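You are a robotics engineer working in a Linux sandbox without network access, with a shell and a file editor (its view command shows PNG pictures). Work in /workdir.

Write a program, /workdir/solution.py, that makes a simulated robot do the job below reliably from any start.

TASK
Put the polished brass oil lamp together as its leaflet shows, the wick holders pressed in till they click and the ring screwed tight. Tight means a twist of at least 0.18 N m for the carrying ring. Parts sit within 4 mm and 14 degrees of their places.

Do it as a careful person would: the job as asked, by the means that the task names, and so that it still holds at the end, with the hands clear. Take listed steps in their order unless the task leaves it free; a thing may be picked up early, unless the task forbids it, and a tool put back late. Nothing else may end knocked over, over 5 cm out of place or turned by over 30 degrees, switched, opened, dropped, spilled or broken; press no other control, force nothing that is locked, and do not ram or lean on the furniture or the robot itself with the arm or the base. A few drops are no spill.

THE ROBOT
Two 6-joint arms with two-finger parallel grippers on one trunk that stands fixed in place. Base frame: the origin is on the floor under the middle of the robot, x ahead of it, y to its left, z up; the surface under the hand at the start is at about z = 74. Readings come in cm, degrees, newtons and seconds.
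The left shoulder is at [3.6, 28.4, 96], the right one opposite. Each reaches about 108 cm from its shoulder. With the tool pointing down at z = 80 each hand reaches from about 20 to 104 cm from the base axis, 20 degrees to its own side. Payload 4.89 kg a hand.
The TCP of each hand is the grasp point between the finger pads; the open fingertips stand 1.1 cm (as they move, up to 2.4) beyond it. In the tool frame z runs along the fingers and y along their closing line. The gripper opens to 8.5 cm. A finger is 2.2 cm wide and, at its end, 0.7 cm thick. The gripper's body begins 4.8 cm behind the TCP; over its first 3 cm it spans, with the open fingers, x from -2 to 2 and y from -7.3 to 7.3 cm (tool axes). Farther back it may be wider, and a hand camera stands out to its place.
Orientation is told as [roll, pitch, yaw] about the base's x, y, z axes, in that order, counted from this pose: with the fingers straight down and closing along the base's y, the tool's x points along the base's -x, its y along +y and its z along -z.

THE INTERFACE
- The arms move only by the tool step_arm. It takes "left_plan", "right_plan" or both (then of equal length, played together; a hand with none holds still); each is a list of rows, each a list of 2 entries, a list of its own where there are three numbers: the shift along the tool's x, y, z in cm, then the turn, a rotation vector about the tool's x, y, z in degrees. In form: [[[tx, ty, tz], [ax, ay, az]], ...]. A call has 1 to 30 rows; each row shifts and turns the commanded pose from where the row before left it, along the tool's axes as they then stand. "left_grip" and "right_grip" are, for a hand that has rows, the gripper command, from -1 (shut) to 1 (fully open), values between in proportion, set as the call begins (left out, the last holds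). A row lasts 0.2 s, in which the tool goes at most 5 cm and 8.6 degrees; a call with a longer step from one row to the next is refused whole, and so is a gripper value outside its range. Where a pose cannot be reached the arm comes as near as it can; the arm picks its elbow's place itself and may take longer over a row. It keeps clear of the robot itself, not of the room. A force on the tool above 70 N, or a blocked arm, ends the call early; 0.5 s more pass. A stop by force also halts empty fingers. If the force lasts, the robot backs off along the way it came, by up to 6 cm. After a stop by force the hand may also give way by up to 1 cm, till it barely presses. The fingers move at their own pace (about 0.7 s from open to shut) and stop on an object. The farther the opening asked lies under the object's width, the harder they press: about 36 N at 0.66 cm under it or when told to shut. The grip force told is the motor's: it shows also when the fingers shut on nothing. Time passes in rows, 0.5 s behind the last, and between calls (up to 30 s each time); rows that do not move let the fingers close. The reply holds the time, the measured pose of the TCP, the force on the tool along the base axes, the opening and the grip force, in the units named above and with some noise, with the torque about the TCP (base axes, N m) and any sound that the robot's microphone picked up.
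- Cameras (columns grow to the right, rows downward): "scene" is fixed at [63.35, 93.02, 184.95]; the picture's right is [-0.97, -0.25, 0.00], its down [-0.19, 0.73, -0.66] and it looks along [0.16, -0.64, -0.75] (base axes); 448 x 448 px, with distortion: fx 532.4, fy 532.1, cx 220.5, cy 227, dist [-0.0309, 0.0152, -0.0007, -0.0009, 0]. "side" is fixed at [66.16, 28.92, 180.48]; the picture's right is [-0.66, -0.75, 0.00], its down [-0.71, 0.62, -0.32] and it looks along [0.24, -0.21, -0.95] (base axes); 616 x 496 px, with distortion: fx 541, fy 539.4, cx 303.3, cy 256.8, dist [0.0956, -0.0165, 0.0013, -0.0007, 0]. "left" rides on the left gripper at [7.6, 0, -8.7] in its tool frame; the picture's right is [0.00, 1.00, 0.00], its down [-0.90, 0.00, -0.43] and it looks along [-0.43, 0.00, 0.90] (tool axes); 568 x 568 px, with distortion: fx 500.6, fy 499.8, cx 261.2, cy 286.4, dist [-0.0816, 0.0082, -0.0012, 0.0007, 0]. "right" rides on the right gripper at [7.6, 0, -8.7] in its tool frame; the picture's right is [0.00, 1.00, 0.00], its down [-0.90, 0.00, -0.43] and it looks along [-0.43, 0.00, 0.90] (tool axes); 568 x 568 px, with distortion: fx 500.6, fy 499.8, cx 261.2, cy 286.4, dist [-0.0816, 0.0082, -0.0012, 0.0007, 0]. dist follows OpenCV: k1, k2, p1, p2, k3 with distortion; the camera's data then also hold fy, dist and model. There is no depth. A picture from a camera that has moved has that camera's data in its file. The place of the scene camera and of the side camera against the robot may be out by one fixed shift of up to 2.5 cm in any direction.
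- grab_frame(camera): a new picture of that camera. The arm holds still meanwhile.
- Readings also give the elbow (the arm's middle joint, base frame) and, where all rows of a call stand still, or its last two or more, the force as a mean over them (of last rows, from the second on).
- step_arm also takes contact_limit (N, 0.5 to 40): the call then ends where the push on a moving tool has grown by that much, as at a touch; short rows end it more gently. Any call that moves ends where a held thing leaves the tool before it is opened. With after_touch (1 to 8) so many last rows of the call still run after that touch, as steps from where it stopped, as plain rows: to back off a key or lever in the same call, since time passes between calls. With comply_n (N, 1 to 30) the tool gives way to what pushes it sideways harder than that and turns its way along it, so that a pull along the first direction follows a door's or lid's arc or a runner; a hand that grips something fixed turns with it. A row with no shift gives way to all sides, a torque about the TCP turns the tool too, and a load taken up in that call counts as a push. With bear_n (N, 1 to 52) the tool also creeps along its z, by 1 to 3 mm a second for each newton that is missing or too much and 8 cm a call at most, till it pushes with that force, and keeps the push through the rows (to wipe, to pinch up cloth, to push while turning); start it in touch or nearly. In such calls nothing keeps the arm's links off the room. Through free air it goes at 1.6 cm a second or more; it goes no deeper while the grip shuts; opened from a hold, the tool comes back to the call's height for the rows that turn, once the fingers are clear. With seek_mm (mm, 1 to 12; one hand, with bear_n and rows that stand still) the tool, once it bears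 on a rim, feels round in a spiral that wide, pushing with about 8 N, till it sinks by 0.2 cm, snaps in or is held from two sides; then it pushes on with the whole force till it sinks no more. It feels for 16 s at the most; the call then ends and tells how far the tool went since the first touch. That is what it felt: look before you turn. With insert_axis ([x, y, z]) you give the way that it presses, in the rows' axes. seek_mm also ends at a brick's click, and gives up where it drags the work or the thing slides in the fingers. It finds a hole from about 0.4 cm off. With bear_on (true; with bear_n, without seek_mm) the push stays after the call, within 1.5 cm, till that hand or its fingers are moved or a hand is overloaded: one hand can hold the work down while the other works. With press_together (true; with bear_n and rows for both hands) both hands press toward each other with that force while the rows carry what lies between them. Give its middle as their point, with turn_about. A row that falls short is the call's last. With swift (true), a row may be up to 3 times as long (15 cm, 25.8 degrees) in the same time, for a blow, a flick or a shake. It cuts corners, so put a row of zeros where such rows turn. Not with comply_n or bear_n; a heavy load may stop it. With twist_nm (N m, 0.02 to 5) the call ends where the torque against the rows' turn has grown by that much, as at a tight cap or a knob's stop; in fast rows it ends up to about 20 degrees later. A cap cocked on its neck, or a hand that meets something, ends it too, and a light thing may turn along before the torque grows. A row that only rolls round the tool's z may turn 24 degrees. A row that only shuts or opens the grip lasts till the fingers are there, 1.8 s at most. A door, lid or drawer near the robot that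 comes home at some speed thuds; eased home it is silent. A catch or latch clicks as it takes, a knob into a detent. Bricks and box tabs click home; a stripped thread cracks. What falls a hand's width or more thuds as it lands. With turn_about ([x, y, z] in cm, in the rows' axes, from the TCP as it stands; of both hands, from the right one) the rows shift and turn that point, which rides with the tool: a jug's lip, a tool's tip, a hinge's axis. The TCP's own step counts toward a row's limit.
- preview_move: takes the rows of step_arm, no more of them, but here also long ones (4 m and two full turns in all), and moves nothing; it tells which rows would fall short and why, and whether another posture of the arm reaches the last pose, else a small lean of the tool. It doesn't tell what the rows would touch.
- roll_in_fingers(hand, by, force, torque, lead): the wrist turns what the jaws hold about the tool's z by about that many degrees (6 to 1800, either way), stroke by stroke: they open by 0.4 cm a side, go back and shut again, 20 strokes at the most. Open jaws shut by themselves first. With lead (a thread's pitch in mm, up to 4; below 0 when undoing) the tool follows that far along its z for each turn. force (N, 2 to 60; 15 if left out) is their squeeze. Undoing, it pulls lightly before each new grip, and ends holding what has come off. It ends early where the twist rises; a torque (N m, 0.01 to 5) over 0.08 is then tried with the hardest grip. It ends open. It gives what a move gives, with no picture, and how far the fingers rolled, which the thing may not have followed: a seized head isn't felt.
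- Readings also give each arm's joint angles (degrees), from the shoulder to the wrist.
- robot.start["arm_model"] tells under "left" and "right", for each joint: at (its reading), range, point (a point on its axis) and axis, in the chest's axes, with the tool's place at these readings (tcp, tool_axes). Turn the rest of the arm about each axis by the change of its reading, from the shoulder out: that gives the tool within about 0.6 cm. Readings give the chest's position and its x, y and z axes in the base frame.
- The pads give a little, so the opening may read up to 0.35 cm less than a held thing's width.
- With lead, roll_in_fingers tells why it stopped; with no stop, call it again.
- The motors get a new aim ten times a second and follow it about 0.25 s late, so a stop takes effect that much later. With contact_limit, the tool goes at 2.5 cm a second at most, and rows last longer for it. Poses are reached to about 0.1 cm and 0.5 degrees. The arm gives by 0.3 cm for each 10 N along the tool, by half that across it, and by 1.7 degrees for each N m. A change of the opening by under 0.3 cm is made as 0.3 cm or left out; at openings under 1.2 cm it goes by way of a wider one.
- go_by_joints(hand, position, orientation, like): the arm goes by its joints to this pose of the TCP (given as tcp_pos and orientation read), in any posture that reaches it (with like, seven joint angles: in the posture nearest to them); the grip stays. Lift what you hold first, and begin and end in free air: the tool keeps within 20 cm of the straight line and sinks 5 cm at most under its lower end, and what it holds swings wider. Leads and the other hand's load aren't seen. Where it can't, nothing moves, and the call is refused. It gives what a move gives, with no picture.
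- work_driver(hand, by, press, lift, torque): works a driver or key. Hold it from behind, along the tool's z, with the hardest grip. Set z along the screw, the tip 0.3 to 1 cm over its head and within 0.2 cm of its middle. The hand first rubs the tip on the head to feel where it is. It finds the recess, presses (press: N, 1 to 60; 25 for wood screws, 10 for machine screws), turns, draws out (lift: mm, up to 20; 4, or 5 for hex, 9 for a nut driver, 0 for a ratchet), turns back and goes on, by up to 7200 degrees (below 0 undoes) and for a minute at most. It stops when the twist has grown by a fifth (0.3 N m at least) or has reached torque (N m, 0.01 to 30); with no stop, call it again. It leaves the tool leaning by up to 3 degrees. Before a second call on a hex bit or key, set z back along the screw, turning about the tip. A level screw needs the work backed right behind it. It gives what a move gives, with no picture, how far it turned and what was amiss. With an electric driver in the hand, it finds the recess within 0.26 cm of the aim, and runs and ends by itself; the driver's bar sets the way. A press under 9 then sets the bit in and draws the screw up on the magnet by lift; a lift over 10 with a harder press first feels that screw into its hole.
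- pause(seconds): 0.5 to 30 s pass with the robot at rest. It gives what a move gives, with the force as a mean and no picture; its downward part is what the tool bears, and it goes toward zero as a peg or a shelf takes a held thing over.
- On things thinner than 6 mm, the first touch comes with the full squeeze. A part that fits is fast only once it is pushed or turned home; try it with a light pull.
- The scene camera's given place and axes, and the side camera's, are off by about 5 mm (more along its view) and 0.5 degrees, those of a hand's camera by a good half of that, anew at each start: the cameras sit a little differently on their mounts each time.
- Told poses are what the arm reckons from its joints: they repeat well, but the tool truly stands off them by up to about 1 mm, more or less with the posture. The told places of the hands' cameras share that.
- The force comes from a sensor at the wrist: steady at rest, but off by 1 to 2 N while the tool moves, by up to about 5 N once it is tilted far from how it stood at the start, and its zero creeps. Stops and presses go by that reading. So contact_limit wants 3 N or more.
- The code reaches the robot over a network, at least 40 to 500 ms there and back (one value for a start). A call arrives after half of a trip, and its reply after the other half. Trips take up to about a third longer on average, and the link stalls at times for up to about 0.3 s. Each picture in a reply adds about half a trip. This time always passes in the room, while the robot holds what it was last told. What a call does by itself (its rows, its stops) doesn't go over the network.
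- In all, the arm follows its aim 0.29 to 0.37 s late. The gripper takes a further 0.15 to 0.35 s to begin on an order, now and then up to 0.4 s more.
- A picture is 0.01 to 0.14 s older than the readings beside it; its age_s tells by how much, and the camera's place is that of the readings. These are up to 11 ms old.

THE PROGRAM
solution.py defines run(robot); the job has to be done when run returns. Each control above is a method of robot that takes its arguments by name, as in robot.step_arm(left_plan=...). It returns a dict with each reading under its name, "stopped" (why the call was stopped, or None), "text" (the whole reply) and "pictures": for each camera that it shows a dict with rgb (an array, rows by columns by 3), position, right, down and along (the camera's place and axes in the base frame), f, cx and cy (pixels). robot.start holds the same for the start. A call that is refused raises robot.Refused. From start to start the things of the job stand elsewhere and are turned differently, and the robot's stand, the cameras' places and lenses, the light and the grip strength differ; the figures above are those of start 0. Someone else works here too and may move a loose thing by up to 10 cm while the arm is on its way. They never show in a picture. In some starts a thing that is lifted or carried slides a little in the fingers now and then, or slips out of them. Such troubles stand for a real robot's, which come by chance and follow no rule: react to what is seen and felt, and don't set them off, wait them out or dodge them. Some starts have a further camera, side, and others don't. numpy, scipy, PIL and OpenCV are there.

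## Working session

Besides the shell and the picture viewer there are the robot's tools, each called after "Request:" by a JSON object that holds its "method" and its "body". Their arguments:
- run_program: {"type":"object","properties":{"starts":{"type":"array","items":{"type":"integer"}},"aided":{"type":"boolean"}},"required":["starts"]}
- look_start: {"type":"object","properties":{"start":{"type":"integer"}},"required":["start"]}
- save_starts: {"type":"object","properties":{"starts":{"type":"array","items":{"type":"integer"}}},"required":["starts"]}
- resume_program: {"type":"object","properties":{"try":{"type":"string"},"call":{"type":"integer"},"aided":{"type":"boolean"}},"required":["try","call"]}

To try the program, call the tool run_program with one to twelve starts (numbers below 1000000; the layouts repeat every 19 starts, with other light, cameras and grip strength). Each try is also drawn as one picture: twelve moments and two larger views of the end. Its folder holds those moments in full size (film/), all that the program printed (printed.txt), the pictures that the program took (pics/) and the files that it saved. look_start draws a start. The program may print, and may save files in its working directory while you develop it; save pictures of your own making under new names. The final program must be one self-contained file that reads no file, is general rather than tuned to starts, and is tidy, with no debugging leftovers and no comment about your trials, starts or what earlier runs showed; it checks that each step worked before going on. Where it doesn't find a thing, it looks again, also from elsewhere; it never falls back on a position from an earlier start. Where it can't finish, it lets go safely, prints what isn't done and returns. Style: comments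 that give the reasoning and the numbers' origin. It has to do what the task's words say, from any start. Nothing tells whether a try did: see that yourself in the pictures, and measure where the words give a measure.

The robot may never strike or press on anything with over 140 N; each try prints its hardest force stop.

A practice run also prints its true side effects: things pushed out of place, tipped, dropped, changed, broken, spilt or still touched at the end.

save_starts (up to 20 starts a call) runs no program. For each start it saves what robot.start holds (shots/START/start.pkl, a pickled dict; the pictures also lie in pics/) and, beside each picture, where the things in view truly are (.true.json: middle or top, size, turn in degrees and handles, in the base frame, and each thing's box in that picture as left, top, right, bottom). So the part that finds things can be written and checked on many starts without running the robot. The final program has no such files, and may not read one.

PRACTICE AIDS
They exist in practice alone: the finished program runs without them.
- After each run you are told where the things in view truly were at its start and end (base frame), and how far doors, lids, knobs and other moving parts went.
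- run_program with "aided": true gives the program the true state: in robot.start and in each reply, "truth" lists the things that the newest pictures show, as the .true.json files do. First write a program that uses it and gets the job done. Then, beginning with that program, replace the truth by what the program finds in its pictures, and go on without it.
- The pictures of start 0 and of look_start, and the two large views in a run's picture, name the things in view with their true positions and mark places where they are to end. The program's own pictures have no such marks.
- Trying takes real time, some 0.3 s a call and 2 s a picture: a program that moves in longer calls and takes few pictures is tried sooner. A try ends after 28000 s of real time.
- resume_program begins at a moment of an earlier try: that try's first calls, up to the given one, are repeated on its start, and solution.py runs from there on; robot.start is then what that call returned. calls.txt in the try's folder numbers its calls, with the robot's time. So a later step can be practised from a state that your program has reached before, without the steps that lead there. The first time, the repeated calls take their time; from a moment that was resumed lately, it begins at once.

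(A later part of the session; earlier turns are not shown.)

```bash
cd /workdir/dev; cat m4_robot.py; cat e5.py mk.sh dbg.py lib.py ed.py
```

```text
# ------------------------------------------------------------------ the arm and the gripper

DOWN = np.diag([-1.0, 1.0, -1.0])        # tool axes with the fingers straight down
FULL_OPEN = 8.5
# Hand camera in the tool's axes; it looks 25.7 degrees across the fingers.
CAMERA = pose((7.6, 0, -8.7), turn(Y, -25.7) @ turn(Z, 90))
# Link lengths as robot.start['arm_model'] gives them; the arms are mirror images.
UPPER_ARM, FOREARM, WRIST_ASIDE, WRIST_LINK, TOOL_LENGTH = 42.5, 39.2, 13.4, 10.0, 24.2
SHOULDER = vec(6, 42, 96)
SIDE = {'left': 1, 'right': -1}
# Joint ranges, drawn in from the stops, the straight elbow and the folded wrist.
JOINT_LOW, JOINT_HIGH = vec(-100, -60, 9, -30, 26, -170), vec(100, 105, 150, 255, 154, 170)


def tool_axes(heading, lean):
    """Fingers pointing down, then leant toward the heading. Lean above 0 puts the camera underneath."""
    return turn(Z, heading) @ turn(Y, -lean) @ DOWN


def wrist_axes(hand):
    return np.array([[-1, 0, 0], [0, 0, -SIDE[hand]], [0, -SIDE[hand], 0]], float)


def joints_for(hand, T):
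    """The six joint angles for a tool pose (elbow up, wrist as at the start), or None."""
    side = SIDE[hand]
    wrist = T[:3, 3] - TOOL_LENGTH * T[:3, 2] - SHOULDER * (1, side, 1)
    out = np.hypot(wrist[0], wrist[1])
    if out < 2 * WRIST_ASIDE:
        return None
    swing = heading_of(wrist) + side * np.degrees(np.arcsin(WRIST_ASIDE / out))
    plane = turn(Z, swing)
    wrist, z = wrist @ plane, T[:3, 2] @ plane
    tip = np.degrees(np.arccos(np.clip(-side * z[1], -1, 1)))
    pitch = np.arctan2(-z[0], -z[2])
    ahead, up = wrist[0] - WRIST_LINK * np.cos(pitch), wrist[2] + WRIST_LINK * np.sin(pitch)
    cosine = (ahead ** 2 + up ** 2 - UPPER_ARM ** 2 - FOREARM ** 2) / (2 * UPPER_ARM * FOREARM)
    if abs(cosine) > 1:
        return None
    elbow = np.arccos(cosine)
    lift = np.arctan2(ahead, up) - np.arctan2(FOREARM * np.sin(elbow), UPPER_ARM + FOREARM * np.cos(elbow))
    roll = (plane @ turn(Y, np.degrees(pitch)) @ turn(X, side * tip)).T @ T[:3, :3] @ wrist_axes(hand).T
    q = vec(-side * swing, *np.degrees([lift, elbow, lift + elbow - pitch]), tip,
            np.degrees(np.arctan2(roll[0, 2], roll[0, 0])))
    return q if np.all((q >= JOINT_LOW) & (q <= JOINT_HIGH)) else None


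def arm_pose(hand, q):
    """The tool pose for these joint angles, and the arm as balls (x, y, z, radius)."""
    side = SIDE[hand]
    plane = turn(Z, -side * q[0])
    inward = -side * plane[:, 1]
    elbow = SHOULDER * (1, side, 1) + plane @ turn(Y, q[1]) @ Z * UPPER_ARM + 0.7 * inward
    first = elbow + plane @ turn(Y, q[1] + q[2]) @ Z * FOREARM
    second = first + (WRIST_ASIDE - 0.7) * inward
    link = plane @ turn(Y, q[1] + q[2] - q[3])
    third = second + WRIST_LINK * link[:, 0]
    R = link @ turn(X, side * q[4]) @ turn(Y, q[5]) @ wrist_axes(hand)
    tubes = ((elbow, first, 9, 5.5), (first - inward, second, 4, 4.6),
             (second - 3 * link[:, 0], third, 4, 4.6), (third - 3 * R[:, 2], third + 8 * R[:, 2], 4, 4.4))
    balls = np.vstack([np.c_[np.linspace(a, b, n), np.full(n, r)] for a, b, n, r in tubes])
    return pose(third + TOOL_LENGTH * R[:, 2], R), balls


def shell(hand, q, margin):
    """Points this far outside an arm and its gripper, to keep the other arm off it."""
    T, balls = arm_pose(hand, q)
    gripper = vec((0, 0, -12, 6), (8, 0, -10, 2.5), (0, 4, -5, 4), (0, -4, -5, 4), (0, 0, 0.5, 4))
    upper = np.linspace(SHOULDER * (1, SIDE[hand], 1), balls[0, :3], 8) - SIDE[hand] * WRIST_ASIDE * turn(
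        Z, -SIDE[hand] * q[0])[:, 1]
    balls = np.vstack([balls, np.c_[apply(T, gripper[:, :3]), gripper[:, 3]], np.c_[upper, np.full(8, 7.5)]])
    rays = unit(np.random.default_rng(0).normal(size=(120, 3)))
    return (balls[:, None, :3] + rays * (balls[:, None, 3:] + margin)).reshape(-1, 3)


def fingertip(opening):
    """How far the fingertips stand beyond the TCP: they swing on links 5.75 cm long."""
    return np.sqrt(5.75 ** 2 - (3.7 - (FULL_OPEN - opening) / 2) ** 2) - 3.3


def gripper_boxes(opening):
    """The gripper as boxes (pose, half sizes, rounding) in the tool's axes; the pads come first."""
    inner, tip = opening / 2, fingertip(opening)

    def link(a, b, half_x, r):
        a, b = vec(0, *a), vec(0, *b)
        return pose((a + b) / 2, np.c_[X, np.cross(unit(b - a), X), unit(b - a)]), (half_x - r, 0, norm(b - a) / 2), r

    one_side = [
        (pose((0, inner + 0.37, tip - 1.87)), (1.1, 0.37, 1.87), 0),
        (pose((0, inner + 0.95, tip - 2.3)), (0.75, 0.25, 1.9), 0),
        link((inner + 0.8, tip - 4.2), (inner + 2.5, tip - 4.4), 1.7, 0.65),
        link((inner + 2.5, tip - 4.4), (6.0, -6.4 - 0.26 * opening), 1.5, 0.7),
        link((inner + 0.8, tip - 4.2), (1.3, -7.7), 1.95, 0.6)]
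    mirror = np.diag([1.0, -1, 1, 1])
    return [part for T, half, r in one_side for part in ((T, half, r), (mirror @ T @ mirror, half, r))] + [
        (pose((0, 0, -7.3)), (1.5, 3.3, 2.0), 0.5),                       # palm
        (pose((0, 0, -13.0)), (0.9, 0.9, 0.9), 2.9),                      # housing
        (pose((-4.7, 0, -10.1)), (1.2, 1.6, 2.2), 0),                     # plug on its back
        (pose((8.2, 0, -9.9), turn(Y, -25.7)), (1.3, 1.3, 1.3), 0),       # camera
        (pose((5.3, 0, -11.4), turn(Y, -25.7)), (2.2, 0.5, 0.5), 0)]      # its stalk


@functools.lru_cache(None)
def gripper_mesh(opening, fingers_only):
    """The gripper as something that hides things; its own camera has only the fingers in view."""
    return Mesh(*[placed(box(h[0] + r, h[1] + r, -h[2] - r, h[2] + r, material=BLACK), T)
                  for T, h, r in gripper_boxes(opening)[:10 if fingers_only else None]])


class Room:
    """The table top and the points of all that stands on it: tells how much room a pose leaves."""

    # Least gaps: fingers to things and to the table, gripper's body, arm, carried part.
    FINGER_GAP, TABLE_GAP, BODY_GAP, ARM_GAP, LOAD_GAP = 0.2, 0.03, 0.55, 1.5, 0.7

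    def __init__(self, table, points):
        self.table, self.points, self.tree = table, points, cKDTree(points)
        self.shapes, self.known = {}, {}

    def spare(self, hand, T, opening, load=None):
        """Room (cm, 2 at most) beyond the least gaps; below 0 the pose won't do."""
        key = (hand, opening, np.round(T[:3] + 1e-4, 2).tobytes())
            self.known[key] = self.gripper_spare(hand, T, opening)
        spare = self.known[key]
        if load is not None and spare > 0:
            points = apply(T, load)
            nearest = self.tree.query(points, distance_upper_bound=3.0)[0].min()
            spare = min(spare, min(nearest, points[:, 2].min() - self.table) - self.LOAD_GAP)
        return spare

    def gripper_spare(self, hand, T, opening):
        q = joints_for(hand, T)
        if q is None:
            return -9.0
        balls = arm_pose(hand, q)[1]
        arm = np.minimum(self.tree.query(balls[:, :3], distance_upper_bound=10)[0], balls[:, 2] - self.table)
        # The hand, its camera included, has to stay off its own forearm and first wrist joint.
        own = norm(balls[:11, None, :3] - apply(T, [(8.2, 0, -9.9), (0, 5, -6), (0, -5, -6)])) - balls[:11, 3:]
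        spare = min((arm - balls[:, 3]).min() - self.ARM_GAP, own.min() - 4.0, 2.0)
        spare = max(spare, spare / 2)          # these gaps are wide, so a shortfall counts half
        if opening not in self.shapes:
            self.shapes[opening] = [np.array(column, float) for column in zip(*gripper_boxes(opening))]
        frames, half, rounding = self.shapes[opening]
        frames = T @ frames
        low = frames[:, 2, 3] - (np.abs(frames[:, 2, :3]) * half).sum(1) - rounding - self.table
        if low[:4].min() < self.TABLE_GAP:
            return low[:4].min() - self.TABLE_GAP
        spare = min(spare, low[4:].min() - self.BODY_GAP)
        reach = norm(half) + rounding + 2.5
        for n, near in enumerate(self.tree.query_ball_point(frames[:, :3, 3], reach, return_sorted=False)):
            if near and spare > 0:
                outside = np.abs((self.points[near] - frames[n, :3, 3]) @ frames[n, :3, :3]) - half[n]
                gap = norm(np.maximum(outside, 0)).min() - rounding[n]
                spare = min(spare, gap - (self.FINGER_GAP if n < 4 else self.BODY_GAP))
        return spare

    def column(self, hand, T, rise, opening):
        """Least spare room on the straight way up from T."""
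        spare = 2.0
        for height in np.linspace(0, rise, int(np.ceil(rise / 2.0)) + 1):
            spare = min(spare, self.spare(hand, shifted(T, height * Z), opening))
            if spare < 0:
                break
        return spare


_Job=Job
class Job(_Job):
    def __init__(s,robot):
        super().__init__(robot); DBG.attach(s); s.skip=[]
    def survey(s):
        if STATE and s.arms.reply['time']>1: DBG.load(s,STATE); s.skip=[t.kind for t in s.lamp[1:]]
        else: super().survey(); DBG.save('survey')
    def make_ready(s):
        if not s.skip: super().make_ready()
    def mount(s,kind):
        if kind in s.skip: s.skip.remove(kind); return
        super().mount(kind); DBG.save(kind.name)
        if len(s.lamp)==13: print('all on, t =',s.arms.reply['time'])
    def carry(s,t,plan):
        print('  CARRY',t.kind.name,plan.hand,'grip',t.kind.grips.index(plan.grip),DBG.desc(t.T@inverse(plan.held)),'>',DBG.desc(plan.place.pose(plan.angle)@inverse(plan.held)),round(plan.cost,1),t.middle,plan.place.pose()[:3,3])
        return super().carry(t,plan)
#!/bin/bash
# mk.sh extra.py [state.pkl] : debugging build
cd /workdir/dev; cat m[0-9]_*.py dbg.py > ../solution.py
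if [ -n "$2" ]; then python3 -c "
import pickle,base64,zlib
print('STATE=pickle.loads(__import__(\"zlib\").decompress(__import__(\"base64\").b64decode(%r)))'%base64.b64encode(zlib.compress(open('$2','rb').read())))" >> ../solution.py; else echo 'STATE=None' >> ../solution.py; fi
cat $1 >> ../solution.py; python3 -m py_compile ../solution.py
import pickle, os, time as _t, builtins
np.set_printoptions(precision=2,suppress=True,linewidth=220,legacy='1.25')
class DBG:
    n=0; looks=[]
    @staticmethod
    def desc(T):
        h=heading_of(T[:3,1])-90; z=turn(Z,-h)@T[:3,2]
        return f'h{wrap(h):.0f} l{np.degrees(np.arctan2(z[0],-z[2])):.0f}'
    @staticmethod
    def state(b):
        pl=lambda p:p and p.host in b.things and (b.things.index(p.host),p.local,p.spin,p.depth,p.screwed)
        return dict(things=[(t.kind.name,t.T,t.hand,pl(t.place)) for t in b.things],lamp=[b.things.index(t) for t in b.lamp if t in b.things],mounts={h:m.T for h,m in b.mounts.items()},table=b.table,call=DBG.n)
    @staticmethod
    def save(name):
        pickle.dump(dict(DBG.state(DBG.b),leaflet=DBG.b.leaflet),open(f'state_{DBG.n}.pkl','wb')); print(f'  == state {name} at call {DBG.n}')
    @staticmethod
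    def load(b,st):
        KN={k.name:k for k in (FOOT,*STACK,WICK,SHADE,BLOCK,RACK)}
        b.things=[]
        for name,T,hand,extra in st['things']:
            T=np.array(T); t=Thing(KN[name],pose(T[:3,3],turn(rotvec(T[:3,:3])))); t.hand=hand; b.things.append(t)
        for t,(name,T,hand,p) in zip(b.things,st['things']):
            if p: t.place=Place(b.things[p[0]],*p[1:])
        b.lamp=[b.things[i] for i in st['lamp']]; b.table=st['table']; b.leaflet=np.array(st.get('leaflet',np.zeros((0,3)))); DBG.n=st['call']
        for t in b.lamp:
            if t.kind is RING: t.T[:3,3]=t.place.pose()[:3,3]
        for h in HANDS: b.mounts[h].T=np.array(st['mounts'][h])
    @staticmethod
    def attach(b):
        DBG.b=b; DBG.n=0; call=b.arms.call; look=b.look; log=open('log.txt','w'); lk=open('looks.pkl','wb')
        def call2(control,**a):
            try: r=call(control,**a)
            except Trouble as e: builtins.print('REFUSED',e,file=log,flush=True); raise
            DBG.n+=1
            if control!='grab_frame':
                h='left' if 'left_plan' in a or a.get('hand')=='left' else 'right'
                extra=[l for l in r['text'].splitlines() if not l.startswith(('left_','right_','time','chest','stopped','left joints','right joints'))]
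                st=(r['stopped'] or '').replace('the force on the tool changed by as much as was asked; the commanded pose now lies on the row\'s line, as far along as the tool got','TOUCH')
                builtins.print(DBG.n,r['time'],h[0].upper(),len(a.get(h+'_plan',[])),{k.replace(h+'_',''):(round(v,2) if isinstance(v,float) else v) for k,v in a.items() if not k.endswith('plan')} or '',r[h+'_tcp_pos'],DBG.desc(b.arms.tool(h)),'F',r.get(h+'_mean force',r[h+'_force']),r[h+'_moment'],r[h+'_opening'],st[:200],extra or '',file=log,flush=True)
            else:
                out=[]; tools={h:b.arms.tool(h) for h in HANDS}; DBG.truth=r.get('truth')
                tr=r.get('truth') or []
                for q in (tr['things'] if isinstance(tr,dict) else tr) if b.things else []:
                    mine=[(apply(t.at(tools),t.kind.mesh.middle)-q['centre'],t) for t in b.things if t.kind.name==q['name']]
                    if mine:
                        d,t=min(mine,key=lambda m:norm(m[0])); dt=angle_between(t.at(tools)[:3,2],Z)-q['tilt']
                        if t.hand or norm(d)>.35 or abs(dt)>5: out.append(f"{'HELD' if t.hand else 'OFF'} {q['name']} {d} tilt {dt:+.0f}"+('' if norm(d)<.35 else f" true {q['centre']} t{q['tilt']} y{q['yaw']}"))
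                    elif 'leaflet' not in q['name']: out.append(f"UNKNOWN {q['name']} {q['centre']} t{q['tilt']} y{q['yaw']}")
                new=[o for o in out if o not in DBG.looks]; DBG.looks+=new
                builtins.print(DBG.n,'picture',a['camera'],*new,file=log,flush=True)
            return r
        def look2(hand):
            v=look(hand)
            pickle.dump(dict(DBG.state(b),hand=hand,tools=v.tools,openings={h:b.arms.opening(h) for h in HANDS},truth=DBG.truth),lk); lk.flush()
            return v
        b.arms.call=call2; b.look=look2
        def p2(*a,**k):
            if not str(a[0]).startswith('  '): builtins.print(DBG.n,*a)
            builtins.print('#',*a,file=log,flush=True)
        globals()['print']=p2


import pickle,glob,sys,json,time as _time
for f in sorted(glob.glob('/workdir/dev/m[0-9]_*.py')): exec(compile(open(f).read(),f,'exec'))
np.set_printoptions(precision=2,suppress=True,linewidth=200)
def mkview(p,hand,mount=None,opening=8.5,tools=None,openings=None):
    u, _, vt = np.linalg.svd(np.c_[p['right'], p['down'], p['along']])
    if tools is None:
        tools={h:pose((0,0,300)) for h in HANDS}; tools[hand]=pose(p['position'],u@vt)@inverse(CAMERA)
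    v=View(p,hand,mount or Thing(),tools,openings or {h:opening for h in HANDS}); v.rgb=p['rgb']; return v
def draw(v,things,sc=3,pad=15,which=None,crop=True):
    im=cv2.resize(v.rgb[:,:,::-1].astype(np.uint8),None,fx=sc,fy=sc,interpolation=cv2.INTER_CUBIC); al=[]
    for t in (which or things):
        st=v.stage(t,things)
        if not st: continue
        own,*_=st.outline(0,2.5 if sc>1.5 else 4)
        if not len(own): continue
        uv=(v.project(apply(st.bodies[0][1],own))+.5)*sc-.5; al.append(uv)
        for p in uv: cv2.circle(im,(int(p[0]*4),int(p[1]*4)),4 if sc>1.5 else 2,(255,0,255),-1,shift=2)
    if crop and al:
        al=np.vstack(al); lo=np.maximum(al.min(0)-pad,0).astype(int); hi=(al.max(0)+pad).astype(int); im=im[lo[1]:hi[1],lo[0]:hi[0]]
    return np.ascontiguousarray(im[::-1,::-1])
def sheet(ims,out,W=1800):
    rows=[[]]
    for i in ims:
        if sum(j.shape[1] for j in rows[-1])+i.shape[1]>W: rows.append([])
        rows[-1].append(i)
    rows=[np.hstack([cv2.copyMakeBorder(i,0,max(j.shape[0] for j in r)-i.shape[0],0,0,0) for i in r]) for r in rows if r]
    W=max(r.shape[1] for r in rows)
    cv2.imwrite(f'/workdir/tmp/{out}.png',np.vstack([cv2.copyMakeBorder(r,0,0,0,W-r.shape[1],0) for r in rows]))
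def pics(run):
    """pictures of a run as (number, camera, picture dict)"""
    out=[]
    for f in sorted(glob.glob(f'/workdir/runs/{run}/pics/*.png'),key=lambda f:int(f.split('/')[-1].split('_')[0])):
        n,cam=f.split('/')[-1][:-4].split('_')
        if cam in HANDS:
            p=json.load(open(f[:-4]+'.json')); p['rgb']=cv2.imread(f)[:,:,::-1]; out.append((int(n),cam,p))
    return out
def truth0(start):
    th={}
    for f in glob.glob(f'/workdir/shots/{start%19}/pics/*.true.json'):
        for t in json.load(open(f))['things']: th[(t['name'],tuple(t['centre']))]=t
    return list(th.values())
def looks(run):
    f=open(f'/workdir/runs/{run}/looks.pkl','rb'); L=[]
    while True:
        try: L.append(pickle.load(f))
        except EOFError: return L
KN={k.name:k for k in (FOOT,*STACK,WICK,SHADE,BLOCK,RACK)}
class FakeRobot:
    start={}
def bench(st,run=None):
    b=Job(FakeRobot()); b.things=[]
    for name,T,hand,extra in st['things']:
        T=np.array(T); t=Thing(KN[name],pose(T[:3,3],turn(rotvec(T[:3,:3])))); t.hand=hand; b.things.append(t)
    for t,(name,T,hand,p) in zip(b.things,st['things']):
        if p: t.place=Place(b.things[p[0]],*p[1:])
    b.lamp=[b.things[i] for i in st['lamp']]; b.table=st['table']
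    for h in HANDS: b.mounts[h].T=np.array(st['mounts'][h])
    if run: b.leaflet=pickle.load(open(sorted(glob.glob(f'/workdir/runs/{run}/state_*.pkl'))[0],'rb'))['leaflet']
    return b
def view_of(run,l,b):
    h=l['hand']; k=[x['call'] for x in looks(run)].index(l['call'])
    fs=sorted([f for f in glob.glob(f'/workdir/runs/{run}/pics/*.png') if f.endswith(('left.png','right.png'))],key=lambda f:int(f.split('/')[-1].split('_')[0]))
    f=fs[len(fs)-len(looks(run))+k]
    p=json.load(open(f[:-4]+'.json')); p['rgb']=cv2.imread(f)[:,:,::-1]
    return mkview(p,h,b.mounts[h],tools=l['tools'],openings=l['openings'])
def sub(f,a,b):
    s=open(f).read(); assert s.count(a)==1,(f,a,s.count(a)); open(f,'w').write(s.replace(a,b))
def between(f,a,b,new):
    s=open(f).read(); assert s.count(a)==1,(f,a,s.count(a)); i=s.index(a); j=s.index(b,i) if b else len(s); open(f,'w').write(s[:i]+new+s[j:])
```

```bash
cd /workdir/dev; cat m1_mesh.py m3_vision.py
```

```text
# ------------------------------------------------------------------ meshes

NOTHING, BRASS, HOLE, COTTON, OIL, BLACK, WOOD = range(7)


class Mesh:
    """Triangles with a material each, from pieces (corners, triangles, material)."""

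    def __init__(self, *pieces):
        first = np.cumsum([0] + [len(p[0]) for p in pieces])
        self.corners = np.vstack([p[0] for p in pieces])
        self.faces = np.vstack([np.asarray(p[1]) + n for p, n in zip(pieces, first)])
        self.material = np.concatenate([np.full(len(p[1]), p[2]) for p in pieces])
        sides = {}
        for n, (a, b, c) in enumerate(self.faces.tolist()):
            for ends in ((a, b), (b, c), (c, a)):
                sides.setdefault((min(ends), max(ends)), []).append(n)
        self.edges = np.array(list(sides))
        self.edge_faces = np.array([(f[0], f[-1]) for f in sides.values()])
        low, high = self.corners.min(0), self.corners.max(0)
        self.middle = (low + high) / 2
        self.radius = norm(self.corners - self.middle).max()
        self._skin = None

    @property
    def skin(self):
        """Points over the surface, one to each 0.35 cm cell, for clearance checks."""
        if self._skin is None:
            tri = self.corners[self.faces]
            area = norm(np.cross(tri[:, 1] - tri[:, 0], tri[:, 2] - tri[:, 0])) / 2
            tri = np.repeat(tri, np.ceil(area * 40).astype(int), 0)
            weights = np.random.default_rng(0).dirichlet((1, 1, 1), len(tri))
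            points = np.vstack([self.corners, np.einsum('nk,nkd->nd', weights, tri)])
            self._skin = points[np.unique(np.floor(points / 0.35), axis=0, return_index=True)[1]]
        return self._skin


def loft(rings, material, closed=False):
    """A skin over rings of equally many points (counter-clockwise, from the bottom up)."""
    rings = np.asarray(rings, float)
    m, n = rings.shape[:2]
    faces = []
    for i in range(m if closed else m - 1):
        for j in range(n):
            a, b = i * n + j, i * n + (j + 1) % n
            c, d = (i + 1) % m * n + (j + 1) % n, (i + 1) % m * n + j
            faces += [(a, b, c), (a, c, d)]
    corners = rings.reshape(-1, 3)
    if not closed:
        corners = np.vstack([corners, rings[0].mean(0), rings[-1].mean(0)])
        for j in range(n):
            faces += [(m * n, (j + 1) % n, j), (m * n + 1, (m - 1) * n + j, (m - 1) * n + (j + 1) % n)]
    return corners, faces, material


def circle(r, z, x=0.0, y=0.0, n=24):
    a = np.arange(n) * 2 * np.pi / n
    return np.c_[x + r * np.cos(a), y + r * np.sin(a), np.full(n, z)]


def rectangle(hx, hy, z, x=0.0, y=0.0):
    return np.array([(x + i * hx, y + j * hy, z) for i, j in ((1, 1), (-1, 1), (-1, -1), (1, -1))])


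def lathe(profile, x=0.0, y=0.0, material=BRASS, n=24):
    return loft([circle(r, z, x, y, n) for r, z in profile], material)


def box(hx, hy, z0, z1, x=0.0, y=0.0, material=BRASS):
    return loft([rectangle(hx, hy, z0, x, y), rectangle(hx, hy, z1, x, y)], material)


def patch(outline, material):
    """A one-sided flat spot, such as the dark mouth of a hole."""
    return np.asarray(outline), [(0, i, i + 1) for i in range(1, len(outline) - 1)], material


def placed(piece, T):
    return apply(T, piece[0]), piece[1], piece[2]


def bar(a, b, r):
    along = unit(np.subtract(b, a))
    side = unit(np.cross(along, Z if abs(along[2]) < 0.9 else X))
    return placed(lathe([(r, 0), (r, norm(np.subtract(b, a)))], n=12),
                  pose(a, np.c_[side, np.cross(along, side), along]))


def hoop(radius, r, z):
    """A torus in the x-z plane."""
    return loft([apply(pose((0, 0, z), turn(Y, a)) @ pose((radius, 0, 0)), circle(r, 0, n=10)[::-1])
                 for a in np.arange(0, 360, 18.0)], BRASS, closed=True)


# ------------------------------------------------------------------ pictures and outline fitting

class Thing:
    """A part and its pose: in the base frame, or in the tool's axes while a hand holds it.
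    Without a kind it is the small correction of a camera's pose."""

    def __init__(self, kind=None, T=np.eye(4), place=None):
        self.kind, self.T, self.hand = kind, T, None
        self.place = place                     # the rod, socket or slot that holds it, if any

    def at(self, tools):
        return tools[self.hand] @ self.T if self.hand else self.T

    @property
    def middle(self):
        return apply(self.T, self.kind.mesh.middle)


class View:
    """One picture of a hand camera, with the hands' poses and openings at that moment."""

    def __init__(self, picture, hand, mount, tools, openings):
        self.f = vec(picture['f'], picture.get('fy', picture['f']))
        self.centre = vec(picture['cx'], picture['cy'])
        self.dist = np.array(picture.get('dist', np.zeros(5)), float)
        u, _, vt = np.linalg.svd(np.c_[picture['right'], picture['down'], picture['along']])
        self.told = pose(picture['position'], u @ vt)
        # The mount's error holds for all pictures of this camera, the arm's for this one only.
        self.hand, self.mount, self.error, self.tools = hand, mount, Thing(), tools
        self.grippers = [(gripper_mesh(round(openings[h], 1), h == hand), tools[h]) for h in HANDS]
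        self.size = vec(*picture['rgb'].shape[1::-1])
        r, g, b = np.moveaxis(cv2.GaussianBlur(picture['rgb'].astype(np.float32), (0, 0), 0.7), 2, 0)
        # The channels are linear in the colours, so a blurred edge keeps its place.
        self.yellow, self.light, self.gold = (r + g) / 2 - 1.2 * b, (r + 2 * g + b) / 4, 0.7 * g - 1.1 * b
        # Yellow over light reads about 0.8 on brass, 0.4 on wood, below 0 on the table and on paper.
        self.warm = self.yellow > 0.2 * self.light + 2

    @property
    def T(self):
        return self.told @ self.mount.T @ self.error.T

    def pixels(self, local):
        """Pixels of points given in the camera's own axes."""
        x, y = (local[..., :2] / np.maximum(local[..., 2:], 0.5)).T
        k1, k2, p1, p2, k3 = self.dist
        r2 = np.minimum(x * x + y * y, 2.0)
        k = 1 + r2 * (k1 + r2 * (k2 + r2 * k3))
        return np.array([x * k + 2 * p1 * x * y + p2 * (r2 + 2 * x * x),
                         y * k + p1 * (r2 + 2 * y * y) + 2 * p2 * x * y]).T * self.f + self.centre

    def project(self, points):
        return self.pixels(apply(inverse(self.T), points))

    def rays(self, uv):
        """The rays (x, y, 1) through these pixels, in the camera's own axes."""
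        flat = cv2.undistortPoints(((np.reshape(uv, (-1, 1, 2)) - self.centre) / self.f), np.eye(3), self.dist)[:, 0]
        return np.c_[flat, np.ones(len(flat))]

    def on_level(self, uv, z):
        """Where the rays through these pixels meet the level z."""
        rays = self.rays(uv) @ self.T[:3, :3].T
        return self.T[:3, 3] + rays * ((z - self.T[2, 3]) / np.minimum(rays[:, 2], -1e-3))[:, None]

    def inside(self, uv, border=2):
        return np.all((uv >= border) & (uv <= self.size - 1 - border), axis=-1)

    def stage(self, thing, others=()):
        """The thing as body 0, with whatever may hide it or lie behind it; None if it is out of view."""
        bodies = [(t.kind.mesh, t.at(self.tools)) for t in [thing] + [t for t in others if t is not thing]]
        bodies += self.grippers
        middles = apply(inverse(self.T), [apply(T, mesh.middle) for mesh, T in bodies])
        spread = np.degrees(np.arcsin(np.minimum(vec(*[mesh.radius for mesh, _ in bodies]) / norm(middles), 1)))
        if angle_between(middles[0], Z) > spread[0] + 40:
            return None
        near = angle_between(middles, middles[0]) < spread + spread[0] + 2
        return Stage(self, [body for body, keep in zip(bodies, near) if keep])


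def sample(image, uv):
    return ndimage.map_coordinates(image, [uv[..., 1], uv[..., 0]], order=1, mode='nearest')


class Stage:
    """Meshes (mesh, pose) as one camera sees them: tells what lies in front along a ray."""

    def __init__(self, view, bodies):
        self.view, self.bodies = view, bodies
        self.local, self.front = [], []
        tris, material, owner = [], [], []
        for n, (mesh, T) in enumerate(bodies):
            local = apply(inverse(view.T) @ T, mesh.corners)
            tri = local[mesh.faces]
            front = np.einsum('ij,ij->i', np.cross(tri[:, 1] - tri[:, 0], tri[:, 2] - tri[:, 0]), tri[:, 0]) < 0
            keep = front & (tri[:, :, 2].min(1) > 1.0)
            self.local.append(local)
            self.front.append(front)
            tris.append(tri[keep])
            material.append(mesh.material[keep])
            owner.append(np.full(keep.sum(), n))
        tris = np.concatenate(tris)
        self.flat, self.nearness = tris[:, :, :2] / tris[:, :, 2:], 1 / tris[:, :, 2]
        self.low, self.high = self.flat.min(1), self.flat.max(1)
        # A last entry stands for the empty background.
        self.material = np.append(np.concatenate(material), NOTHING)
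        self.owner = np.append(np.concatenate(owner), -1)

    def hit(self, xy):
        """Material, body and depth of the nearest face along the rays (x, y, 1)."""
        face, depth = np.full(len(xy), -1), np.full(len(xy), np.inf)
        if len(xy):
            some = np.flatnonzero(np.all((self.high >= xy.min(0)) & (self.low <= xy.max(0)), 1))
            low, high, x, y = self.low[some], self.high[some], xy[:, :1], xy[:, 1:]
            ray, tri = np.nonzero((x >= low[:, 0]) & (x <= high[:, 0]) & (y >= low[:, 1]) & (y <= high[:, 1]))
            tri = some[tri]
            d = self.flat[tri] - xy[ray, None]
            a, b = np.roll(d, -1, 1), np.roll(d, -2, 1)
            w = a[..., 1] * b[..., 0] - a[..., 0] * b[..., 1]
            inside = (w >= 0).all(1) & (w.sum(1) > 1e-14)
            ray, tri, w = ray[inside], tri[inside], w[inside]
            z = w.sum(1) / (w * self.nearness[tri]).sum(1)
            order = np.argsort(-z)
            face[ray[order]], depth[ray[order]] = tri[order], z[order]
        return self.material[face], self.owner[face], depth

    def outline(self, n, spacing=3.0):
        """Points (own axes) on body n where two materials meet in the picture, with the
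        picture's normal there and the materials behind and ahead of it."""
        mesh, local, front, view = self.bodies[n][0], self.local[n], self.front[n], self.view
        f0, f1 = mesh.edge_faces.T
        ends = mesh.edges[(front[f0] != front[f1]) | ((f0 == f1) & front[f0])]
        ends = ends[local[ends, 2].min(1) > 1.0]
        flat = local[ends, :2] / local[ends, 2:]
        length = np.minimum(norm(flat[:, 1] - flat[:, 0]) * view.f[0], 2000)
        total = np.cumsum(length)
        marks = np.arange(spacing / 2, total[-1] if len(total) else 0, spacing)
        edge = np.searchsorted(total, marks)
        share = ((total[edge] - marks) / length[edge])[:, None]
        a, b = ends[edge].T
        own = mesh.corners[a] * share + mesh.corners[b] * (1 - share)
        point = local[a] * share + local[b] * (1 - share)
        normal = unit(flat[edge, 1] - flat[edge, 0])[:, ::-1] * (1, -1)
        keep = view.inside(view.pixels(point), 4)
        own, point, normal = own[keep], point[keep], normal[keep]
        xy, step = point[:, :2] / point[:, 2:], normal * 1.2 / view.f[0]
        (m0, _, z0), (m1, _, z1) = self.hit(xy - step), self.hit(xy + step)
        # Seen if nothing lies well in front of it on either side.
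        keep = (m0 != m1) & (np.minimum(z0, z1) > point[:, 2] - 1.0)
        owners = self.hit(np.vstack([xy - step, xy + step]))[1].reshape(2, -1)
        keep &= np.where(z0 < z1, owners[0], owners[1]) == n
        return own[keep], normal[keep], m0[keep], m1[keep]


# What each material reads, roughly, in the yellow, the light and the gold channel.
READINGS = vec((-10, 70, 10, -20, 0, -5, 45), (85, 85, 20, 170, 60, 30, 105), (-25, 35, 5, -65, -10, -10, -10))


def expected_edges(stage):
    """The points (own axes) of body 0's outline that should show well, with their normals in the
    picture, the channel that shows them best and the sign of its step along the normal."""
    own, normal, m0, m1 = stage.outline(0)

    def beside(material):
        return (m0 == material) | (m1 == material)

    channel = np.select([beside(HOLE), beside(BRASS) & beside(WOOD), beside(BRASS) | beside(WOOD)], [1, 2, 0], 1)
    step = READINGS[channel, m1] - READINGS[channel, m0]
    return [a[np.abs(step) >= 40] for a in (own, normal, channel, np.sign(step))]


def match_edges(stage, reach):
    """Looks along the normals of body 0's outline, reach pixels each way, for the edges that
    belong there. Gives the points (own axes), the normals, the pixels found and which were found."""
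    view = stage.view
    own, normal, channel, sign = expected_edges(stage)
    uv = view.project(apply(stage.bodies[0][1], own))
    offsets = np.arange(-reach - 1.5, reach + 1.6, 0.5)
    line = uv[:, None] + normal[:, None] * offsets[:, None]
    profile = np.choose(channel[:, None], [sample(image, line) for image in (view.yellow, view.light, view.gold)])
    rise, offsets = (profile[:, 4:] - profile[:, :-4]) * sign[:, None], offsets[2:-2]
    peak = np.zeros(rise.shape, bool)
    peak[:, 1:-1] = (rise[:, 1:-1] >= rise[:, :-2]) & (rise[:, 1:-1] > rise[:, 2:]) & (rise[:, 1:-1] > 8)
    # Highlights on the brass make strong inner edges, so nearness counts beside strength.
    merit = peak * np.minimum(rise, 30) * np.exp(-0.5 * (offsets / (reach + 0.5)) ** 2)
    best, rows = np.clip(merit.argmax(1), 1, len(offsets) - 2), np.arange(len(uv))
    a, b, c = rise[rows, best - 1], rise[rows, best], rise[rows, best + 1]
    offset = offsets[best] + np.clip(0.25 * (a - c) / np.minimum(a - 2 * b + c, -1e-6), -0.5, 0.5)
    return own, normal, uv + normal * offset[:, None], merit.max(1) > 0


def support(views, thing, others):
    """The share of the thing's visible outline that lies on an edge, and how many points it has."""
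    found = [np.zeros(0, bool)]
    for view in views:
        stage = view.stage(thing, others)
        if stage:
            # 0.07 cm is what the models may be off by.
            away = norm(apply(stage.bodies[0][1], thing.kind.mesh.middle) - view.T[:3, 3])
            found.append(match_edges(stage, max(1.5, round(0.14 * view.f[0] / away) / 2))[3])
    found = np.concatenate(found)
    return found.sum() / max(len(found), 1), len(found)


class Play:
    """How far some things may be off together: spreads along (cm) and about (degrees) a frame's axes."""

    def __init__(self, things, frame, shift, swing):
        # The frame is squared up, or its rounding errors would multiply from fit to fit.
        self.things, self.frame, self.used = things, pose(frame[:3, 3], turn(rotvec(frame[:3, :3]))), np.zeros(6)
        self.spread = np.r_[np.broadcast_to(shift, 3), np.radians(np.broadcast_to(swing, 3))]

    def slopes(self, frame, points, gradient):
        gradient = gradient @ frame[:3, :3]
        return np.c_[gradient, np.cross(apply(inverse(frame), points), gradient)] * self.spread

    def frame_in(self, view):
        hand = self.things[0].hand
        return view.tools[hand] @ self.frame if hand else self.frame

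    def move(self, by):
        self.used += by
        by = by * self.spread
        moved = self.frame @ pose(by[:3], turn(np.degrees(by[3:])))
        for thing in self.things:
            thing.T = moved @ inverse(self.frame) @ thing.T
        self.frame = moved


def sliding(things, shift, swing):
    """The play of things that stay on their level and keep their lean."""
    return Play(things, pose(things[0].middle), (shift, shift, 0), (0, 0, swing))


def wobble(view, shift=0.05):
    """The play of one picture's camera: the arm truly stands up to 0.1 cm off its told pose."""
    return Play([view.error], np.eye(4), shift, shift / 2)


def fit(views, others, plays, reaches):
    """Moves things and cameras within their plays until the outlines lie on the pictures' edges.
    Each round looks so many pixels far for the edges."""
    things = list(dict.fromkeys(t for play in plays for t in play.things if t.kind))
    for reach in reaches:
        slopes, misses = [np.zeros((0, 6 * len(plays)))], [np.zeros(0)]
        for view in views:
            for thing in things:
                stage = view.stage(thing, others)
                if not stage:
                    continue
                own, normal, uv, found = match_edges(stage, reach)
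                if found.sum() < max(6, 0.3 * len(found)):
                    continue
                own, normal, uv = own[found], normal[found], uv[found]
                points = apply(stage.bodies[0][1], own)
                local = apply(inverse(view.T), points)
                gradient = np.c_[normal, -(normal * local[:, :2]).sum(1) / local[:, 2]] * view.f[0] / local[:, 2:]
                gradient = gradient @ view.T[:3, :3].T
                rows = np.zeros((len(own), len(plays), 6))
                for n, play in enumerate(plays):
                    if thing in play.things:
                        rows[:, n] = play.slopes(play.frame_in(view), points, gradient)
                    elif view.mount in play.things or view.error in play.things:
                        rows[:, n] = -play.slopes(view.T, points, gradient)
                slopes.append(rows.reshape(len(own), -1))
                misses.append(((view.pixels(local) - uv) * normal).sum(1))
        slopes, misses = np.vstack(slopes), np.concatenate(misses)
        used = np.concatenate([play.used for play in plays])
        step = np.zeros(len(used))
        for _ in range(6):
            # Stray edges count little. Neighbouring points err alike, hence the low weight of each.
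            weight = 0.2 / (1 + ((misses + slopes @ step) / (reach / 3)) ** 2)
            step = np.linalg.solve(slopes.T @ (slopes * weight[:, None]) + np.eye(len(used)),
                                   -slopes.T @ (weight * misses) - used)
        for play, by in zip(plays, step.reshape(-1, 6)):
            play.move(by)


def sweep(views, others, play, count=21):
    """Moves the things to where, on a grid over their whole play, their outline meets the most
    edges. It finds what lies too far off for a fit. Tells by how much that place is better."""
    axes = [np.linspace(-1, 1, count) if spread else [0] for spread in play.spread]
    grid = np.stack(np.meshgrid(*axes), -1).reshape(-1, 6)
    moves = grid * play.spread
    turns = Rotation.from_rotvec(moves[:, 3:]).as_matrix().transpose(0, 2, 1).astype(np.float32)
    score, total = np.zeros(len(grid)), 1
    for view in views:
        images, frame = np.array([view.yellow, view.light, view.gold]), play.frame_in(view)
        for stage in filter(None, (view.stage(thing, others) for thing in play.things)):
            edges = expected_edges(stage)
            own, normal, channel, sign = (a[::1 + len(a) * len(play.things) // 150] for a in edges)
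            uv = view.project(apply(frame, apply(inverse(frame) @ stage.bodies[0][1], own) @ turns + moves[:, None, :3]))
            ends = [np.clip(uv + side * normal, 0, view.size - 1).round().astype(int) for side in (-2.5, 2.5)]
            behind, ahead = (images[channel, end[..., 1], end[..., 0]] for end in ends)
            score += np.clip((ahead - behind) * sign / 30, -0.3, 1).sum(1)
            total += len(own)
    score = score / total - 0.02 * norm(grid)
    play.move(grid[score.argmax()])
    return score.max() - score[len(grid) // 2]
```

```bash
cd /workdir/runs; for s in 102 104 106; do echo == $s; grep -n "turn\|twist" 015_start$s/log.txt | grep "#" | tail -22 | cut -c1-170; done
```

```text
== 102
238:#   turn 0 None 0.54 [ 4.  -3.1  1.9] [0.03, -0.01, 0.04] -99.9
244:#   turn 1 None 0.42 [-4.6 -2.3  3. ] [-0.15, 0.19, 0.04] -100.2
250:#   turn 2 None 0.31 [ 1.8 -3.   2.8] [-0.14, -0.01, 0.02] -100.3
256:#   turn 3 None 0.26 [-4.1  0.2  1.8] [0.19, 0.17, 0.04] -100.6
262:#   turn 4 None 0.26 [2.1 0.5 2.6] [-0.02, 0.03, 0.03] -99.9
268:#   turn 5 None 0.33 [-2.3  2.   2.3] [-0.08, 0.01, 0.05] -100.3
274:#   turn 6 None 0.15 [ 1.9 -2.8  3.7] [0.0, 0.03, 0.04] -100.1
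280:#   turn 7 None 0.0 [-2.5  1.5  2.8] [0.04, 0.0, 0.07] -100.1
286:#   turn 8 None 0.06 [1.7 0.1 3.7] [-0.04, -0.06, 0.06] -100.2
292:#   turn 9 None -0.05 [-2.9  2.   4. ] [0.01, -0.07, 0.02] -100.3
298:#   turn 10 None -0.08 [ 4.3 -1.8  2.7] [-0.05, 0.0, 0.03] -100.0
304:#   turn 11 None -0.19 [-0.7  1.5  3.2] [-0.02, 0.25, 0.03] -100.1
310:#   turn 12 stopped in row 7 (left hand): the torque grew by the amount  -0.03 [-0.3 -0.6 -0.1] [0.04, -0.06, -0.12] -3.5
315:#   twist 0.123 -7.3 
320:#   twist 0.137 -11.3 
325:#   twist 0.187 -15.2 
330:#   twist 0.217 -19.4 
335:#   twist 0.237 -23.2 
340:#   twist 0.263 -27.1 
345:#   twist 0.273 -31.2 
350:#   twist 0.363 -35.0 
== 104
241:#   turn 0 None 0.63 [ 5.1 -2.6  3.2] [0.14, 0.22, 0.07] -100.5
247:#   turn 1 None 0.36 [-0.2 -3.2  4.6] [0.08, 0.29, 0.04] -99.9
253:#   turn 2 None 0.29 [ 3.1 -3.8  3.1] [0.08, 0.25, 0.07] -99.8
259:#   turn 3 None 0.27 [-1.3 -1.2  3.2] [0.18, 0.26, 0.04] -100.3
265:#   turn 4 None 0.31 [ 4.4 -0.2  3.1] [0.13, 0.26, 0.05] -99.8
271:#   turn 5 None 0.17 [-2.3  0.8  4.4] [0.13, 0.35, 0.04] -100.0
277:#   turn 6 None 0.07 [0.8 0.  3.9] [0.01, 0.17, 0.04] -100.0
283:#   turn 7 None 0.16 [-2.9  1.4  5. ] [0.21, 0.27, 0.04] -99.8
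289:#   turn 8 None 0.03 [ 1.6 -0.4  3.9] [0.16, 0.33, 0.03] -99.9
295:#   turn 9 None 0.05 [0.2 2.3 2.6] [0.11, 0.33, 0.01] -99.9
301:#   turn 10 None -0.03 [ 4.1 -0.3  4.5] [0.11, 0.25, 0.03] -100.1
307:#   turn 11 None -0.13 [-3.5  1.1  4.8] [0.13, 0.32, 0.03] -100.2
313:#   turn 12 stopped in row 8 (left hand): the torque grew by the amount  -0.17 [-0.2 -0.9  0.7] [0.04, 0.06, 0.09] -6.0
318:#   twist 0.25 -9.0 
323:#   twist 0.3 -12.7 
328:#   twist 0.31 -16.7 
== 106
309:#   turn 1 None 0.43 [-6.6 -1.3  3.7] [0.06, -0.03, 0.03] -100.0
315:#   turn 2 None 0.3 [ 3.4 -3.9  3.1] [0.02, 0.04, 0.04] -99.9
321:#   turn 3 None 0.3 [-6.9  1.6  3.7] [0.08, -0.15, 0.04] -99.7
327:#   turn 4 None 0.23 [ 3.8 -3.5  2.6] [0.05, 0.05, 0.03] -100.1
333:#   turn 5 None 0.17 [-5.5  0.3  3. ] [0.02, -0.04, 0.05] -100.3
339:#   turn 6 None 0.14 [ 5.9 -2.5  4. ] [0.07, 0.02, 0.04] -100.2
345:#   turn 7 None 0.07 [-5.1  3.3  4.7] [-0.07, -0.05, 0.04] -99.8
351:#   turn 8 None 0.0 [ 6.8 -2.4  4.9] [0.07, 0.13, 0.03] -99.9
357:#   turn 9 None -0.08 [-5.7  2.9  2.4] [-0.01, -0.07, 0.03] -99.7
363:#   turn 10 None -0.13 [ 6.6 -1.9  4.6] [-0.01, 0.1, 0.03] -99.9
369:#   turn 11 None -0.13 [-6.9  1.   3.2] [0.03, -0.08, 0.04] -100.1
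375:#   turn 12 stopped in row 6 (left hand): the torque grew by the amount  -0.1 [0.6 0.8 1. ] [0.12, -0.02, -0.11] 4.9
380:#   twist 0.097 1.8 
385:#   twist 0.117 -2.2 
390:#   twist 0.127 -6.0 
395:#   twist 0.147 -10.3 
400:#   twist 0.17 -14.1 
405:#   twist 0.193 -18.1 
410:#   twist 0.123 -21.9 
415:#   twist 0.213 -25.8 
420:#   twist 0.237 -29.8 
425:#   twist 0.32 -33.9 
```

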